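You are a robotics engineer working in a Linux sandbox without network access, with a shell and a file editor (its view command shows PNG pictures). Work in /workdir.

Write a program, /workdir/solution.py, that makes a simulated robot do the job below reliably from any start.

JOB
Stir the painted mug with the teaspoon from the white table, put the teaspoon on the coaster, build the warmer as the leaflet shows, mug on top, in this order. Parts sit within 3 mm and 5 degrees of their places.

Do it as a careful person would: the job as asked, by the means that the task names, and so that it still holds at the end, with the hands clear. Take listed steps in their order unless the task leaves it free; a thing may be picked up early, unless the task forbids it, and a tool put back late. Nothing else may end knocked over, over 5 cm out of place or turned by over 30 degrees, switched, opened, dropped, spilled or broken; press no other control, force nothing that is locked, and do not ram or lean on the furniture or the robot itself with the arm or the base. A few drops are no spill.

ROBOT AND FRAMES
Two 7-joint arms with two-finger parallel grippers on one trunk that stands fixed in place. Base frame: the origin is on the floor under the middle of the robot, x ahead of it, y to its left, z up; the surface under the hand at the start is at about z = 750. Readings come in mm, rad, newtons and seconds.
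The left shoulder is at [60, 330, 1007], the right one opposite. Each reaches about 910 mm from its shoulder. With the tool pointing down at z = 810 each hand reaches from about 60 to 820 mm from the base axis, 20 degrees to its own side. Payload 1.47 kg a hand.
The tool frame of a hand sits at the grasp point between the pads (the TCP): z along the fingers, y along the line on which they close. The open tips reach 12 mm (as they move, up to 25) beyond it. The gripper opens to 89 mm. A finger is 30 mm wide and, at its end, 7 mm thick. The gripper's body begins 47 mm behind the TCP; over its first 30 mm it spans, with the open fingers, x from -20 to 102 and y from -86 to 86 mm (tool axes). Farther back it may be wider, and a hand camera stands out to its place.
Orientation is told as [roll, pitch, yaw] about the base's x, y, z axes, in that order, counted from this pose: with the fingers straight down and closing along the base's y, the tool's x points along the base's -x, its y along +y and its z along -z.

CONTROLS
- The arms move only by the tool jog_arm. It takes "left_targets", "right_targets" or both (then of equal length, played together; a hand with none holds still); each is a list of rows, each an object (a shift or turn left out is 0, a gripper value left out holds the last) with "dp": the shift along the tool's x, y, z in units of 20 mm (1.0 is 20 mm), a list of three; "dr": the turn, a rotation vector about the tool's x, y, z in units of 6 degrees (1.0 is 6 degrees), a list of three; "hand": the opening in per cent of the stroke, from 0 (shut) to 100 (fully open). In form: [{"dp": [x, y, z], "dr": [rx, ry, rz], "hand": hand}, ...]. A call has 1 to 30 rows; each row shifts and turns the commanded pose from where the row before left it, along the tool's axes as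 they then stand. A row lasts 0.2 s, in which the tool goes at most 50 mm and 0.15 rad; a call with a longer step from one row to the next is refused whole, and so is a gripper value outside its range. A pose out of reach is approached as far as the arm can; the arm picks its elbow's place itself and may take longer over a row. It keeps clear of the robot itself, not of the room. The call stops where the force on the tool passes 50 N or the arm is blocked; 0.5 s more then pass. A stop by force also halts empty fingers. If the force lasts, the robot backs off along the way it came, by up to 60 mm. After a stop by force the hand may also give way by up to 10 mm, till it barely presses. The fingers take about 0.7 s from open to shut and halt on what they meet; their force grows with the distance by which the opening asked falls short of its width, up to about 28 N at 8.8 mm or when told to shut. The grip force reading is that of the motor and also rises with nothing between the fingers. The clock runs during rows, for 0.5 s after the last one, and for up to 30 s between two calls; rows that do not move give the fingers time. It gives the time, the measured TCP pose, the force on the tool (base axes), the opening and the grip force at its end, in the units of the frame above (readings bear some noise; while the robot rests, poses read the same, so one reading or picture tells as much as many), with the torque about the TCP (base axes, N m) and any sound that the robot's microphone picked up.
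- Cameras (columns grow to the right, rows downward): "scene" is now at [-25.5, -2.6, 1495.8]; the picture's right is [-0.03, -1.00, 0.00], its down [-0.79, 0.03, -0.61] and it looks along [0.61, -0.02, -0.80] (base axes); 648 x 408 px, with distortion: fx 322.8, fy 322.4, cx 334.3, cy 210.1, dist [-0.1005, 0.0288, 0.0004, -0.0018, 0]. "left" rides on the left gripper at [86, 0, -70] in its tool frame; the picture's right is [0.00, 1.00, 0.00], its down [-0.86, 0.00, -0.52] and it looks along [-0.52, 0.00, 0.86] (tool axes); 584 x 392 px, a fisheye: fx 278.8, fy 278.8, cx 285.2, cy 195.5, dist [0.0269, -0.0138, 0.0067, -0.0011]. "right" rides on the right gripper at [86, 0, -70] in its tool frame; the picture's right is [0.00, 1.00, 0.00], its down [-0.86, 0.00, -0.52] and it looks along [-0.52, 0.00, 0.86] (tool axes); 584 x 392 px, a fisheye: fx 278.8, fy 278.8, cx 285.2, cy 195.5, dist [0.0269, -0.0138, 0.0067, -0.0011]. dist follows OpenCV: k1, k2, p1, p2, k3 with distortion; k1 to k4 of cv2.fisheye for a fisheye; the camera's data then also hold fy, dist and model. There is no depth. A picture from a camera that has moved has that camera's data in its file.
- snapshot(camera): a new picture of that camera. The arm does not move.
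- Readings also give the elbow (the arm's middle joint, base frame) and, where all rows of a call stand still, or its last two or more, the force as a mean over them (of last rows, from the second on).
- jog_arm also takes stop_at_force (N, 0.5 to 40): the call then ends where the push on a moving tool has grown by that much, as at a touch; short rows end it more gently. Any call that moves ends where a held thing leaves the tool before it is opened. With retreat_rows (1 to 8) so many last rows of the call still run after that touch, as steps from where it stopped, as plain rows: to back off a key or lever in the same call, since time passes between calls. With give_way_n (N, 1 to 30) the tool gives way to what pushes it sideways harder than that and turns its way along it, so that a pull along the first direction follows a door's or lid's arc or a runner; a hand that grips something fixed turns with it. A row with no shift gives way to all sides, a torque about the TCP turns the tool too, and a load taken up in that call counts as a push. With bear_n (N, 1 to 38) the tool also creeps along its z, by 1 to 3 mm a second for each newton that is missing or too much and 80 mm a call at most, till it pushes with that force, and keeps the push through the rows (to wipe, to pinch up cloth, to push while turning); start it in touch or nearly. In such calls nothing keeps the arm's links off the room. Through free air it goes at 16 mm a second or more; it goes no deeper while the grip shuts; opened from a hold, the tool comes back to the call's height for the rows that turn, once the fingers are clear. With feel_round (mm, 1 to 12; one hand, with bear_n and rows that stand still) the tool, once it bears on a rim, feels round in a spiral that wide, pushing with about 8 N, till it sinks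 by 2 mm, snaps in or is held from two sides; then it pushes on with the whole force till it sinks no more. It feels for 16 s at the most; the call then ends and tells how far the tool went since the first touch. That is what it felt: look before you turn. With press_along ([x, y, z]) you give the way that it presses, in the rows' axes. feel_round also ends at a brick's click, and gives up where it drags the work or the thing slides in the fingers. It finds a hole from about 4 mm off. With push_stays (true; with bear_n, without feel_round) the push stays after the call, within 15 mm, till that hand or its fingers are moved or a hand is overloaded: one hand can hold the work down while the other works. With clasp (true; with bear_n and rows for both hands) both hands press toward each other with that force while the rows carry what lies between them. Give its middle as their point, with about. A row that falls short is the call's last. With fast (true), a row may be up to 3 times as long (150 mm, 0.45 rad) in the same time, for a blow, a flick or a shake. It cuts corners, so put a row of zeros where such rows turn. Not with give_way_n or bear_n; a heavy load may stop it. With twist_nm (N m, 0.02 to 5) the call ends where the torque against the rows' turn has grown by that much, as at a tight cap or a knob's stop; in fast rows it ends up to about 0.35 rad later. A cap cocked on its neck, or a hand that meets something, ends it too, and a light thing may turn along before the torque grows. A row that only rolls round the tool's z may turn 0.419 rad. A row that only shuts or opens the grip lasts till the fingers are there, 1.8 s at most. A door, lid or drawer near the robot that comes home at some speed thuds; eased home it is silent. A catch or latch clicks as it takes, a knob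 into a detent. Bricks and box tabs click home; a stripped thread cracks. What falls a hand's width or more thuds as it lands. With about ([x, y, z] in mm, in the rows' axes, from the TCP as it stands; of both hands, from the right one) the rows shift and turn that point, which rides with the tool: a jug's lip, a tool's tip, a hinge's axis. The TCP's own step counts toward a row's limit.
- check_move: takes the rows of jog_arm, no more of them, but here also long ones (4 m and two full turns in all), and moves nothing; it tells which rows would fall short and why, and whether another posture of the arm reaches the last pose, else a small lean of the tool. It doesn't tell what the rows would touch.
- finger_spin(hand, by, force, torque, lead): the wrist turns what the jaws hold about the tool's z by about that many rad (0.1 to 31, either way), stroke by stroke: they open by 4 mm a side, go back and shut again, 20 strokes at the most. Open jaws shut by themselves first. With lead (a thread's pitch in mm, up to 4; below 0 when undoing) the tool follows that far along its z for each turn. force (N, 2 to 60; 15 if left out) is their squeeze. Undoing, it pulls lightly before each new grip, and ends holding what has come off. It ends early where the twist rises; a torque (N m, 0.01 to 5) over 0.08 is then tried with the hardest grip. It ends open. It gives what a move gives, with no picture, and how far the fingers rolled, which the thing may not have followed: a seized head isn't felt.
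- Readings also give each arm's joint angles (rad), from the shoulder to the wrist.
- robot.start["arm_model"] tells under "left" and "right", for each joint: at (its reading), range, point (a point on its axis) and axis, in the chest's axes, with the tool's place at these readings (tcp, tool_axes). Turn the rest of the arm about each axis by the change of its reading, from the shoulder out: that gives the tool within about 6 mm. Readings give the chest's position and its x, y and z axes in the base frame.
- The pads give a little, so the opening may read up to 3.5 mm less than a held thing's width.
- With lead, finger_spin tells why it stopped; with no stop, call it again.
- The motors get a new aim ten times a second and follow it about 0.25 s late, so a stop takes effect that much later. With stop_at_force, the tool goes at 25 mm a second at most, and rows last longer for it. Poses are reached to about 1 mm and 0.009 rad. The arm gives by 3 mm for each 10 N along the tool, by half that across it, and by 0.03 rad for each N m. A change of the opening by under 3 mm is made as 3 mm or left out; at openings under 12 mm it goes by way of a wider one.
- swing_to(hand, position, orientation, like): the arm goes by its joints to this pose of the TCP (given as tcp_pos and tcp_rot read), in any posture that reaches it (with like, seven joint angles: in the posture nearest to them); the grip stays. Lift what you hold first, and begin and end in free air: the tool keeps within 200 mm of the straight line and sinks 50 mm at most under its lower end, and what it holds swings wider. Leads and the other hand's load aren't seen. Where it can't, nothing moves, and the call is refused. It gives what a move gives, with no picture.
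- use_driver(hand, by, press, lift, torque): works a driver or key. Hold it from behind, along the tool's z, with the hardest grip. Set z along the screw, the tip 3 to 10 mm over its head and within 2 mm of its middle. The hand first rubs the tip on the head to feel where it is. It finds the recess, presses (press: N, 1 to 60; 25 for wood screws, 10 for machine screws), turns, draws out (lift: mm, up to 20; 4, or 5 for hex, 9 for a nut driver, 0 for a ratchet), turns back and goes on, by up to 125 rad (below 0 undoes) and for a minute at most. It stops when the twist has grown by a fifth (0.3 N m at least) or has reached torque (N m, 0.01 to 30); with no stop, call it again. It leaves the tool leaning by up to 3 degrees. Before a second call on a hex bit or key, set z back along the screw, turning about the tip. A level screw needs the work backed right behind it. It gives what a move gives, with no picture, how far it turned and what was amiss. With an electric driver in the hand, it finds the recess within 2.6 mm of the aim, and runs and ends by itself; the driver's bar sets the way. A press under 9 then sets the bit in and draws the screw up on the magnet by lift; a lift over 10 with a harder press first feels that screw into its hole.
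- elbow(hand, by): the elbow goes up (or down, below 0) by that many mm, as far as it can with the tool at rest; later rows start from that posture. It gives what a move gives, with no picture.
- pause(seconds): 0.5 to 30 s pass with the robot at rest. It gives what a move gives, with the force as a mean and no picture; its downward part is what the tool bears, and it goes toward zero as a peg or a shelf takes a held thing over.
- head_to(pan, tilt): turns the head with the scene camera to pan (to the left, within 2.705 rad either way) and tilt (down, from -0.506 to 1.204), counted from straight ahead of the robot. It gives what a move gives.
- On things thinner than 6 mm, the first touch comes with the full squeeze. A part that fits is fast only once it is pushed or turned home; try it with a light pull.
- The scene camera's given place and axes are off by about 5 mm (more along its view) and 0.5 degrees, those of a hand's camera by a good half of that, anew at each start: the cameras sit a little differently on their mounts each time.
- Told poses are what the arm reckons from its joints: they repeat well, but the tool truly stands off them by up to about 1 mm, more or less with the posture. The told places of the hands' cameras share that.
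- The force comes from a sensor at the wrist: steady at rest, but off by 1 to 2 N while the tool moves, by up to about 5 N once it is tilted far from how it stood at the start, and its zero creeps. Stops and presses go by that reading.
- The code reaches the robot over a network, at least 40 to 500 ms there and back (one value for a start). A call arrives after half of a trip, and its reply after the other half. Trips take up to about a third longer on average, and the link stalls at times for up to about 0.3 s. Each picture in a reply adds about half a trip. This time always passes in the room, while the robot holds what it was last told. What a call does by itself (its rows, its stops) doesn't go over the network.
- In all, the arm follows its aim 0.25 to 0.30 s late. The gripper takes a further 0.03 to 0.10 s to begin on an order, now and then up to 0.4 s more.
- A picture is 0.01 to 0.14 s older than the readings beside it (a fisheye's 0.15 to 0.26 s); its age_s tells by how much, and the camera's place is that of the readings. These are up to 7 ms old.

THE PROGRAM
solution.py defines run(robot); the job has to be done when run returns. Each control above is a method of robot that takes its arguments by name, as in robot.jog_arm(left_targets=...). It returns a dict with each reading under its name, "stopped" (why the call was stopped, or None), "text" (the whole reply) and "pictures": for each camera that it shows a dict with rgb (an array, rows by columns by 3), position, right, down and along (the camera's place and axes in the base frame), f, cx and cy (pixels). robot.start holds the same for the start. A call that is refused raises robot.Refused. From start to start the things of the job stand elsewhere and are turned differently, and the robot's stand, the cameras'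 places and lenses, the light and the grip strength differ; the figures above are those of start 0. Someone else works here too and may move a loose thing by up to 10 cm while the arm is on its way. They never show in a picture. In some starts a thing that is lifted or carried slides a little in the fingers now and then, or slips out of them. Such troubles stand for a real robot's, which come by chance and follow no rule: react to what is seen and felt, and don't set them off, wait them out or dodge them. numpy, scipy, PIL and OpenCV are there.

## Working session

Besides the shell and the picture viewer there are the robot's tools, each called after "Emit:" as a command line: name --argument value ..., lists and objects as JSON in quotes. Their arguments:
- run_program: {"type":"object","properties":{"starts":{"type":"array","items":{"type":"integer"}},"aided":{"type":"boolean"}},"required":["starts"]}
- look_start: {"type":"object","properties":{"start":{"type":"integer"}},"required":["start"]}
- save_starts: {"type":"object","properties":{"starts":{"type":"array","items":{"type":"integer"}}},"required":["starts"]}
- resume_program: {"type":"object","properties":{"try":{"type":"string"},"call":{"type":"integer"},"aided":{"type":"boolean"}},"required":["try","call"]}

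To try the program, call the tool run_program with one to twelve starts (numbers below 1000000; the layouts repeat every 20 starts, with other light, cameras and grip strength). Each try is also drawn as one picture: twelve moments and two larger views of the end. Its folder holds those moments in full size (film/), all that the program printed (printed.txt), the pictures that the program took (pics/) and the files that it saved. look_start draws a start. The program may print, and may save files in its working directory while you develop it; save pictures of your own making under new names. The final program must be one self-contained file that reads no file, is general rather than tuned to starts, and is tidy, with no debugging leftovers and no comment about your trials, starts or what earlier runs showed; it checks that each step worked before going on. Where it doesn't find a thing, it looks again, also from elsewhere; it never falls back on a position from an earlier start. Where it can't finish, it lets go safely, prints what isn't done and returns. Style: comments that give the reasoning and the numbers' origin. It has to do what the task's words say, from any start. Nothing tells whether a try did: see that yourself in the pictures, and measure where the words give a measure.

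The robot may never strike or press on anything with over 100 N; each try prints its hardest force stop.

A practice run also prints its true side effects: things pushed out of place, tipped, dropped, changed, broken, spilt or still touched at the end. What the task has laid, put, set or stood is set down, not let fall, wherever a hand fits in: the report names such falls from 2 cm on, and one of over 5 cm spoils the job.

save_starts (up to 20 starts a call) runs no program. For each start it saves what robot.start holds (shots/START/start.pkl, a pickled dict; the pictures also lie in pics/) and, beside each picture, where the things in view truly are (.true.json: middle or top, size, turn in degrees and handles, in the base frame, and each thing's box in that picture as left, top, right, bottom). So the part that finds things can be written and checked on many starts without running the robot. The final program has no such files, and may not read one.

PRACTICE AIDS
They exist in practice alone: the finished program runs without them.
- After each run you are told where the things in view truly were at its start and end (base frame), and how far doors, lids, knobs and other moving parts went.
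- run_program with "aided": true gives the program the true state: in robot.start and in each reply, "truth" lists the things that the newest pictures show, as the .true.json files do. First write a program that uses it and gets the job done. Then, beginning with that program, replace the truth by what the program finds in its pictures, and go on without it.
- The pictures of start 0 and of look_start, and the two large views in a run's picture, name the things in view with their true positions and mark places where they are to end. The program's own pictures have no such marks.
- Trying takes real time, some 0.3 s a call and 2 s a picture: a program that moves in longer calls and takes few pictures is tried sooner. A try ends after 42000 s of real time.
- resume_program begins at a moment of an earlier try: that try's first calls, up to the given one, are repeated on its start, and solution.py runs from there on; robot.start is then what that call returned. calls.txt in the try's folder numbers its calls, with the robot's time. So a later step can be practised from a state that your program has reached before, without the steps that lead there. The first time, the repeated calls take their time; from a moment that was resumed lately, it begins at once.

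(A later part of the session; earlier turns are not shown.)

View /workdir/view/a.png

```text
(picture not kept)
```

```bash
cd /workdir && wc -l src/* && cat dev/build.sh
```

```text
  123 src/1_geom.py
  338 src/2_things.py
  354 src/3_vision.py
  227 src/4_arm.py
  240 src/5_plan.py
  347 src/6_job.py
 1629 total
#!/bin/bash
# build.sh final | build.sh dev [extra python files or 'code' ...]
cd /workdir; cat src/*.py > solution.py
[ "$1" = final ] && exit
cat dev/foot.py >> solution.py; shift
for x in "$@"; do if [ -f "$x" ]; then cat "$x"; else echo "$x"; fi >> solution.py; done
```

```bash
cd /workdir && cat src/1_geom* src/2_things*
```

```text
"""Stir the mug, lay the teaspoon on the coaster, build the mug warmer.

The leaflet's steps: (1) the base, (2) the tea light into its pocket, (3) four
legs, pins up, into its sockets, (4) the grate, tabs up, onto the pins, (5) the
mug onto the middle of the grate, its handle running the way the tabs run.

Things are found by colour in top views and then measured by fitting their
edges in the hand cameras' pictures. For every thing that is carried, the arm,
the grip and the final turn are chosen together, by reach and by clearance.
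Lengths are in mm, angles in degrees, forces in N; poses are 4 x 4 matrices.
"""
import collections
import contextlib
import copy
import functools
import itertools

import cv2
import numpy as np
from scipy import ndimage
from scipy.interpolate import CubicSpline
from scipy.spatial import ConvexHull
from scipy.spatial.transform import Rotation

TABLE = 750.0
X, Y, Z = np.eye(3)
inv = np.linalg.inv
norm = np.linalg.norm


class Trouble(Exception):
    """A step went wrong; it may be tried again after a fresh look."""


# ------------------------------------------------------------------ geometry

def frame(position=(0, 0, 0), axes=None):
    pose = np.eye(4)
    pose[:3, 3] = position
    if axes is not None:
        pose[:3, :3] = axes
    return pose


def shift(x=0.0, y=0.0, z=0.0):
    return frame((x, y, z))


def turn(axis, degrees):
    return frame(axes=Rotation.from_rotvec(axis * degrees, degrees=True).as_matrix())


def carry(pose, points):
    """Points of a frame, told in the frame above it (for one pose or many)."""
    return np.asarray(points, float) @ np.swapaxes(pose[..., :3, :3], -1, -2) + (
        pose[:3, 3] if pose.ndim == 2 else pose[..., None, :3, 3])


def wrap(degrees):
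    return (degrees + 180) % 360 - 180


def bearing(vector):
    return np.degrees(np.arctan2(vector[1], vector[0]))


def unit(vectors):
    return vectors / (norm(vectors, axis=-1, keepdims=True) + 1e-9)


def dot(a, b):
    return np.sum(a * b, axis=-1)


def angle(a, b):
    return np.degrees(np.arccos(np.clip(dot(unit(a), unit(b)), -1, 1)))


def gap(a, b):
    """Distance and angle between two poses."""
    return (norm(a[:3, 3] - b[:3, 3]),
            np.degrees(Rotation.from_matrix(a[:3, :3].T @ b[:3, :3]).magnitude()))


def unlikeness(poses, pose):
    """One measure for both, for many poses: a degree counts like 3 mm."""
    return norm((poses - pose) * (120, 120, 120, 1), axis=(1, 2))


def raised(pose, height):
    return shift(z=height) @ pose


def at_least(pose, points, height):
    """The pose, raised if need be until none of its points is under a height."""
    return raised(pose, max(0, height - carry(pose, points)[:, 2].min()))


def aim(heading, tilt):
    """The tool pointing down, its camera on the side `heading`; `tilt` swings
    the fingers to that side, which brings the camera on top."""
    return turn(Z, heading) @ turn(Y, -tilt) @ np.diag([1.0, -1.0, -1.0, 1.0])


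def heading_of(pose):
    return bearing(pose[:3, 1]) + 90


def line(start, end, step=40.0, spin=7.5, long_way=False):
    """Poses after `start` up to `end`, within a row's limits (50 mm, 8.6 deg).
    Heading and tilt change apart, so that a level load stays level."""
    swing = wrap(heading_of(end) - heading_of(start))
    if long_way:
        swing -= np.copysign(360, swing)
    rest = Rotation.from_matrix((inv(start) @ turn(Z, -swing) @ end)[:3, :3]).as_rotvec(degrees=True)
    way = end[:3, 3] - start[:3, 3]
    count = max(1, int(np.ceil(max(norm(way) / step, (abs(swing) + norm(rest)) / spin) - 1e-6)))
    part = np.arange(1, count + 1)[:, None] / count
    poses = np.tile(np.eye(4), (count, 1, 1))
    poses[:, :3, 3] = start[:3, 3] + part * way
    poses[:, :3, :3] = (Rotation.from_rotvec(part * swing * Z, degrees=True).as_matrix() @ start[:3, :3]
                        @ Rotation.from_rotvec(part * rest, degrees=True).as_matrix())
    return list(poses)


# -------------------------------------------------------------------- shapes

def corner(a, b):
    """Signed distance from a right-angled corner, given those from its sides."""
    return np.hypot(np.maximum(a, 0), np.maximum(b, 0)) + np.minimum(np.maximum(a, b), 0)


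def spokes(count):
    around = np.arange(count) * 2 * np.pi / count
    return np.outer(np.cos(around), X) + np.outer(np.sin(around), Y)


class Box:
    """A block, given by its ranges along x, y and z."""

    def __init__(self, xs, ys, zs):
        ranges = np.array([xs, ys, zs], float)
        self.middle, self.half = ranges.mean(1), np.ptp(ranges, axis=1) / 2

    def girth(self, step):
        """Points round it at half its height, and the normals there."""
        points, normals = [], []
        for out, along in ((X, Y), (-X, Y), (Y, X), (-Y, X)):
            for part in np.linspace(-1, 1, int(2 * self.half @ along / step) + 2):
                points.append(self.middle + (out + part * along) * self.half)
                normals.append(out)
        return np.array(points), np.array(normals)

    def skin(self, step):
        levels = np.linspace(-1, 1, int(2 * self.half[2] / step) + 2) * self.half[2]
        ring = np.vstack([self.girth(step)[0], self.middle])
        return np.unique(np.vstack([ring + level * Z for level in levels]), axis=0)

    def beside(self, own):
        return corner(abs(own[..., 0]) - self.half[0], abs(own[..., 1]) - self.half[1])

    def distance(self, points):
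        own = points - self.middle
        return corner(self.beside(own), abs(own[..., 2]) - self.half[2])

    def blocks(self, starts, ways, margin):
        """Which of the straight ways lead through it."""
        own, half = starts - self.middle, self.half + margin
        ends = (np.array([-half, half])[:, None] - own) / (ways + 1e-9)
        enter, leave = np.maximum(ends.min(0).max(1), 0), np.minimum(ends.max(0).min(1), 1)
        nearest = np.clip(-dot(own[:, :2], ways[:, :2]) / (dot(ways[:, :2], ways[:, :2]) + 1e-9), enter, leave)
        return (enter < leave) & (self.beside(own + nearest[:, None] * ways) < margin + 0.01)


class Disc(Box):
    """An upright cylinder."""

    def __init__(self, radius, zs, x=0.0, y=0.0):
        super().__init__((x - radius, x + radius), (y - radius, y + radius), zs)

    def girth(self, step):
        normals = spokes(max(12, int(2 * np.pi * self.half[0] / step)))
        return self.middle + self.half[0] * normals, normals

    def beside(self, own):
        return np.hypot(own[..., 0], own[..., 1]) - self.half[0]


class Cup(Disc):
    """A cylinder that is hollow down to the drink's surface."""

    def __init__(self, radius, height, level):
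        super().__init__(radius, (0, height))
        self.hollow = Disc(radius - 3, (level, 3 * height))

    def distance(self, points):
        return np.maximum(super().distance(points), -self.hollow.distance(points))

    def blocks(self, starts, ways, margin):
        at_rim = starts + ways * (2 * self.half[2] - starts[:, 2:]) / (ways[:, 2:] + 1e-9)
        return super().blocks(starts, ways, margin) & (self.hollow.distance(np.array([starts, at_rim])) > 0).any(0)


# An edge is a function of the eye's place. It gives points on the edge and, for
# each, the way out of the shape, at right angles to the line of sight.

def outwards(points, tangents, normals, eye):
    across = unit(np.cross(tangents, points - eye))
    return points, across * np.sign(dot(across, normals))[:, None]


def rim(shape, step=2.0):
    """The edge round a shape's top face."""
    points, normals = shape.girth(step)
    return lambda eye: outwards(points + shape.half * Z, np.cross(Z, normals), normals, eye)


def outline(shape, step=3.0, ends=(Z, -Z)):
    """The edges between a face that the eye sees and one that it doesn't."""
    ring, normals = shape.girth(step)
    edges = [(point + end * shape.half, normal, end) for point, normal in zip(ring, normals) for end in ends]
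    if not isinstance(shape, Disc):
        edges += [(shape.middle + (a + b) * shape.half + level * Z, a, b) for a in (X, -X) for b in (Y, -Y)
                  for level in np.arange(step / 2 - shape.half[2], shape.half[2], step)]
    points, one, other = map(np.array, zip(*edges))

    def seen_from(eye):
        on = dot(one, eye - points) * dot(other, eye - points) < 0
        return outwards(points[on], np.cross(one, other)[on], (one + other)[on], eye)
    return seen_from


def silhouette(*shapes):
    """The outline of several shapes together, without what lies before or behind another."""
    edges = [outline(shape) for shape in shapes]

    def seen_from(eye):
        points, out = map(np.vstack, zip(*(edge(eye) for edge in edges)))
        rays = points + out - eye
        free = ~np.any([shape.blocks(eye + 2 * rays, -2 * rays, 0) for shape in shapes], axis=0)
        return points[free], out[free]
    return seen_from


def tube(stations, step=2.0, flat=1.0):
    """Both sides of a rod through stations (x, y, z, radius); it is round, or flattened except along y."""
    stations, squash = np.array(stations, float), np.array([flat, 1, flat])
    run = np.append(0, np.cumsum(norm(np.diff(stations[:, :3], axis=0), axis=1)))
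    rod = np.array([np.interp(np.arange(step / 2, run[-1], step), run, column) for column in stations.T]).T

    def seen_from(eye):
        across = np.cross(unit(np.gradient(rod[:, :3], axis=0)), unit(rod[:, :3] - eye))
        keep = np.diff(np.cumsum(norm(across, axis=1)).round(), prepend=0) > 0     # fewer where seen end on
        out = np.vstack([unit(across[keep]), -unit(across[keep])])
        both = np.tile(rod[keep], (2, 1))
        return both[:, :3] + both[:, 3:] * squash * unit(squash * out), out
    return seen_from


def loop(half, step=2.0):
    """A smooth closed edge, given by points of its half with y >= 0, from +x to -x."""
    half = np.array(half, float)
    corners = np.vstack([half, half[-2::-1] * (1, -1, 1)])
    run = np.append(0, np.cumsum(norm(np.diff(corners, axis=0), axis=1)))
    curve, at = CubicSpline(run, corners, bc_type='periodic'), np.arange(0, run[-1], step)
    return lambda eye: outwards(curve(at), curve(at, 1), np.cross(curve(at, 1), Z), eye)


# -------------------------------------------------------------------- things
# Sizes were measured in rectified close-ups. A thing's frame has its origin in
# the middle of its underside, z up; x points to the spoon's bowl, to the mug's
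# handle, along the grate's tabs, and on the board from the rack to the grate.

SOCKETS = [(43, 43), (43, -43), (-43, -43), (-43, 43)]      # also the grate's holes
VENTS = [(0, 0), (20, 0), (-20, 0), (0, 20), (0, -20)]
RACK_HOLES = [(-88, 6), (-88, 42), (-48, 6), (-48, 42)]
BASE_TOP, BASE_FLOOR = 18.0, 4.0    # the pocket and the sockets are equally deep
BOARD_TOP, RACK_TOP, RAIL_TOP = 8.0, 24.0, 16.0
LEG_SHOULDER, LEG_TOP = 62.0, 70.0
PLATE = 3.0                         # the grate's thickness
COASTER_TOP = 6.0
MUG_RIM, DRINK_LEVEL = 103.0, 75.0
BOWL = np.array([47.0, 0.0, 6.0])   # middle of the spoon's bowl, 23 mm behind its tip

SOLIDS = {
    'teaspoon': [Box((-70, 30), (-3.5, 3.5), (0, 12)), Disc(14, (0, 12), 44), Disc(11, (0, 12), 59)],
    'mug': [Cup(40.5, MUG_RIM, DRINK_LEVEL), Box((38, 78), (-7, 7), (25, 97))],
    'coaster': [Disc(50, (0, COASTER_TOP))],
    'base': [Box((-56, 56), (-56, 56), (0, BASE_TOP))],
    'board': [Box((-105, 105), (-60, 60), (0, BOARD_TOP)), Box((-101, -35), (-8, 56), (BOARD_TOP, RACK_TOP))]
             + [Box((-5, 95), (y - 4, y + 4), (BOARD_TOP, RAIL_TOP)) for y in (25, -25)],
    'tea light': [Disc(19, (0, 21))],
    'leg': [Disc(6, (0, LEG_SHOULDER)), Disc(2.5, (LEG_SHOULDER, LEG_TOP))],
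    'grate': [Box((-55, 55), (-55, 55), (0, PLATE))] + [Box((-30, 30), (52 * y, 55 * y), (0, 18)) for y in (1, -1)],
}
TALL = ('mug', 'leg', 'teaspoon')

# How the inside of an edge differs from its outside: weights for red, green and
# blue. Polished metal and through holes may differ in any way.
DARK, LIGHT, EITHER = (-0.3, -0.4, -0.3), (0.3, 0.4, 0.3), None
WARM, BLUE, BROWN, CREAM = (1, 0, -1), (-1, 0, 1), (0.3, -0.3, -1), (2.5, 1, -1.5)
BLACK = (-0.9, -0.1, 0)     # against wood, it shows in the red

EDGES = {   # where they differ from the solids, it is by bevels
    'teaspoon': [(tube([(-68, 0, 1, 3.7), (-48, 0, 1.8, 3.9), (-20, 0, 7.5, 2.4), (10, 0, 12.5, 1.3), (24, 0, 11, 1.7)]),
                  EITHER),
                 (loop([(69.5, 0, 11), (63, 8.7, 11), (45, 13.8, 9.5), (31, 8.5, 10), (27, 0, 10)], 1), EITHER)],
    'mug': [(tube([(*(39.5 * spoke[:2]), 102, 1.4) for spoke in spokes(90)], 4), BLUE),
            (tube([(44, 0, 88, 6), (53, 0, 91.5, 5.8), (64, 0, 87, 5.5), (71, 0, 77, 5.3), (72.5, 0, 65, 5)], 1.5),
             EITHER),
            (tube([(70, 0, 86, 5), (74, 0, 78, 4.8), (75, 0, 70, 4)], 1), BLUE)],
    'coaster': [(outline(Disc(49.6, (1, 5))), WARM)],
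    'base': [(outline(Box((-55.7, 55.7), (-55.7, 55.7), (1.8, BASE_TOP))), BROWN), (rim(Disc(20, (0, BASE_TOP)), 3), DARK)]
            + [(rim(Disc(6.15, (0, BASE_TOP), *socket), 1.2), DARK) for socket in SOCKETS],
    'board': [(outline(Box((-104.5, 104.5), (-58.5, 59.5), (0, 7)), 5), DARK), (outline(SOLIDS['board'][1], 2), WARM)],
    'tea light': [(rim(Disc(18.8, (0, 21)), 1.2), CREAM)],
    # A standing leg's foot counts only against something darker, or a socket's far rim would pass for it.
    'leg': [(tube([(0, 0, 1, 6), (0, 0, 61, 6)], 3), EITHER), (tube([(0, 0, 62, 2.5), (0, 0, 69, 2.5)], 1), EITHER),
            (outline(Disc(6, (0.7, 61.5)), 0.7, [Z]), EITHER), (outline(Disc(6, (0.7, 61.5)), 0.7, [-Z]), LIGHT),
            (outline(Disc(2.5, (62, 69.3)), 0.7), EITHER)],
    'tipped leg': [(tube([(0, 0, 1, 6), (0, 0, 61, 6)], 3), EITHER), (outline(Disc(6, (0.3, 61.7)), 1.5), EITHER),
                   (tube([(0, 0, 63, 2.3), (0, 0, 69, 2)], 0.5), EITHER), (outline(Disc(2, (62, 69.5)), 0.5, [Z]), EITHER)],
    'grate': [(silhouette(Box((-54.6, 54.6), (-54.6, 54.6), (0, PLATE)),
                          *[Box((-29.6, 29.6), (52.4 * y, 54.6 * y), (0, 18)) for y in (1, -1)]), BLACK)]
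             + [(rim(Disc(3.9, (0, PLATE / 2), *hole)), EITHER) for hole in SOCKETS]
             + [(rim(Disc(4.5, (0, PLATE / 2), *hole)), EITHER) for hole in VENTS],
}


class Thing:
    """A thing and where it is believed to be. It rides along with its parent:
    the board or base it sits in, or the hand that holds it. Until it has been
    seen it is kept under the floor, out of everything's way."""

    def __init__(self, kind, pose=shift(z=-1000), parent=None, solids=None, edges=None):
        self.kind, self.local, self.parent = kind, pose, parent
        self.solids, self.usual_edges = solids or SOLIDS.get(kind), edges or EDGES.get(kind)
        self.lost = False       # then its pose only tells where to begin the search
        self.settled = False    # seen to sit in its place, so its height and tilt are known

    @property
    def pose(self):
        return self.local if self.parent is None else self.parent.pose @ self.local

    @pose.setter
    def pose(self, pose):
        self.local = pose if self.parent is None else inv(self.parent.pose) @ pose

    @property
    def place(self):
        return self.pose[:3, 3]

    @property
    def state(self):
        """Its kind, and whether it is far from the way that it usually stands or lies."""
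        tipped = self.kind in ('leg', 'teaspoon') and abs(self.pose[2, 2]) < 0.7
        return f'tipped {self.kind}' if tipped else self.kind

    @property
    def edges(self):
        return EDGES.get(self.state, self.usual_edges)

    def skin(self):
        """Points on its surface, in its own frame."""
        return np.vstack([solid.skin(20) for solid in self.solids])

    def ride_on(self, parent):
        pose = self.pose
        self.parent = parent
        self.pose = pose

    def lose(self):
        self.ride_on(None)
        self.lost, self.settled = True, False

    def settle(self, seat):
        """Keep the measured shift and turn, but take height and tilt from its seat."""
        self.local = shift(*self.local[:2, 3], seat[2, 3]) @ turn(Z, bearing(self.local[:3, 0]))
        self.settled = True

    def has_left(self, pose):
        """Whether it is farther from a pose than measuring errs."""
        return np.greater(gap(pose, self.pose), (6, 8) if self.state == self.kind else (15, 20)).any()

    def distance(self, points):
        """How far points of the base frame are from it (below 0: inside)."""
        own = carry(inv(self.pose), points)
        return np.min([solid.distance(own) for solid in self.solids], axis=0)

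    def hides(self, points, eye, margin):
        own = carry(inv(self.pose), np.vstack([eye, points]))
        return np.any([solid.blocks(own[1:], own[0] - own[1:], margin) for solid in self.solids], axis=0)


def ground(points, things):
    """The height of what lies under each point: the table, or something flat on it."""
    height = np.full(points.shape[:-1], TABLE)
    for thing in things:
        if thing.kind not in TALL:
            own = carry(inv(thing.pose), points)
            for solid in thing.solids:
                top = thing.place[2] + solid.middle[2] + solid.half[2]
                height = np.maximum(height, top * (solid.beside(own - solid.middle) < -1))
    return height


def at_rest(thing, pose, things):
    """How a thing comes to lie from a pose: as low as it can, if need be across an edge."""
    middle = frame(carry(pose, thing.skin.mean(0)))
    tilts = np.array([(x, y, 0) for x in range(-24, 25, 6) for y in range(-24, 25, 6) if np.hypot(x, y) < 26])
    poses = middle @ np.array([turn(tilt, 1) for tilt in tilts]) @ inv(middle) @ pose
    skins = carry(poses, np.vstack([solid.skin(6) for solid in thing.solids]))
    lifts = (ground(skins, [other for other in things if other is not thing]) - skins[..., 2]).max(1)
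    best = np.argmin(lifts + norm(tilts, axis=1) / 30)
    return raised(poses[best], lifts[best])


# ---------------------------------------------------------------------- hand

STROKE = 89.0


def tip_reach(opening):
    """How far the tips stand beyond the TCP (felt against the table)."""
    return np.interp(opening, [0, 25, 40, 60, 81, 89], [25, 25.2, 24.4, 21.7, 15.5, 12.7])


def fingers(opening):
    half, tip = opening / 2, tip_reach(opening)
    return [Box((-15, 15), (side * half, side * (half + thick)), (tip - 50, tip - short))
            for thick, short in ((7, 0), (14, 15)) for side in (1, -1)]


def finger_edges(opening):
    """The edges of the open fingers that their own camera sees against the table."""
    runs = [((15, 7.6, -14), (15, 7.6, -3.5), Y), ((15, 2.5, -2), (15, 6, -2), Z),            # the finger's end
            ((11, 0, -2.1), (-11, 0, -2.1), -Y), ((-14.1, 0, -6), (-14.1, 0, -32), -Y)]         # its pad
    one = np.array([(point + (0, opening / 2, tip_reach(opening)), np.subtract(b, a), out)
                    for a, b, out in runs for point in np.linspace(a, b, 12)])
    return lambda eye: outwards(*np.vstack([one, one * (1, -1, 1)]).swapaxes(0, 1), eye)


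def knuckles(opening):
    """The links from the fingers to the gripper's body, and that body's front."""
    half, root = opening / 2, tip_reach(opening) - 36
    return [Box((-15, 15), (side * inner, side * outer), (-62, reach)) for side in (1, -1)
            for inner, outer, reach in ((half + 5, half + 24, root), (half + 15, 53 + 0.36 * opening, root - 14))
            ] + [Box((-34, 34), (-50, 50), (-150, -75)), Box((-21, 21), (-50, 50), (-75, -47))]


@functools.lru_cache
def finger_points(opening):
    return np.vstack([part.skin(13) for part in fingers(opening)])


@functools.lru_cache
def body_points(opening):
    """The hand behind its fingers, as measured in the other hand's pictures."""
    back, camera = Box((-56, -36), (-25, 25), (-118, -72)), Box((78, 108), (-13, 13), (-92, -62))
    return np.vstack([part.skin(35) for part in knuckles(opening) + [back, camera, Disc(48, (-280, -180))]])
```

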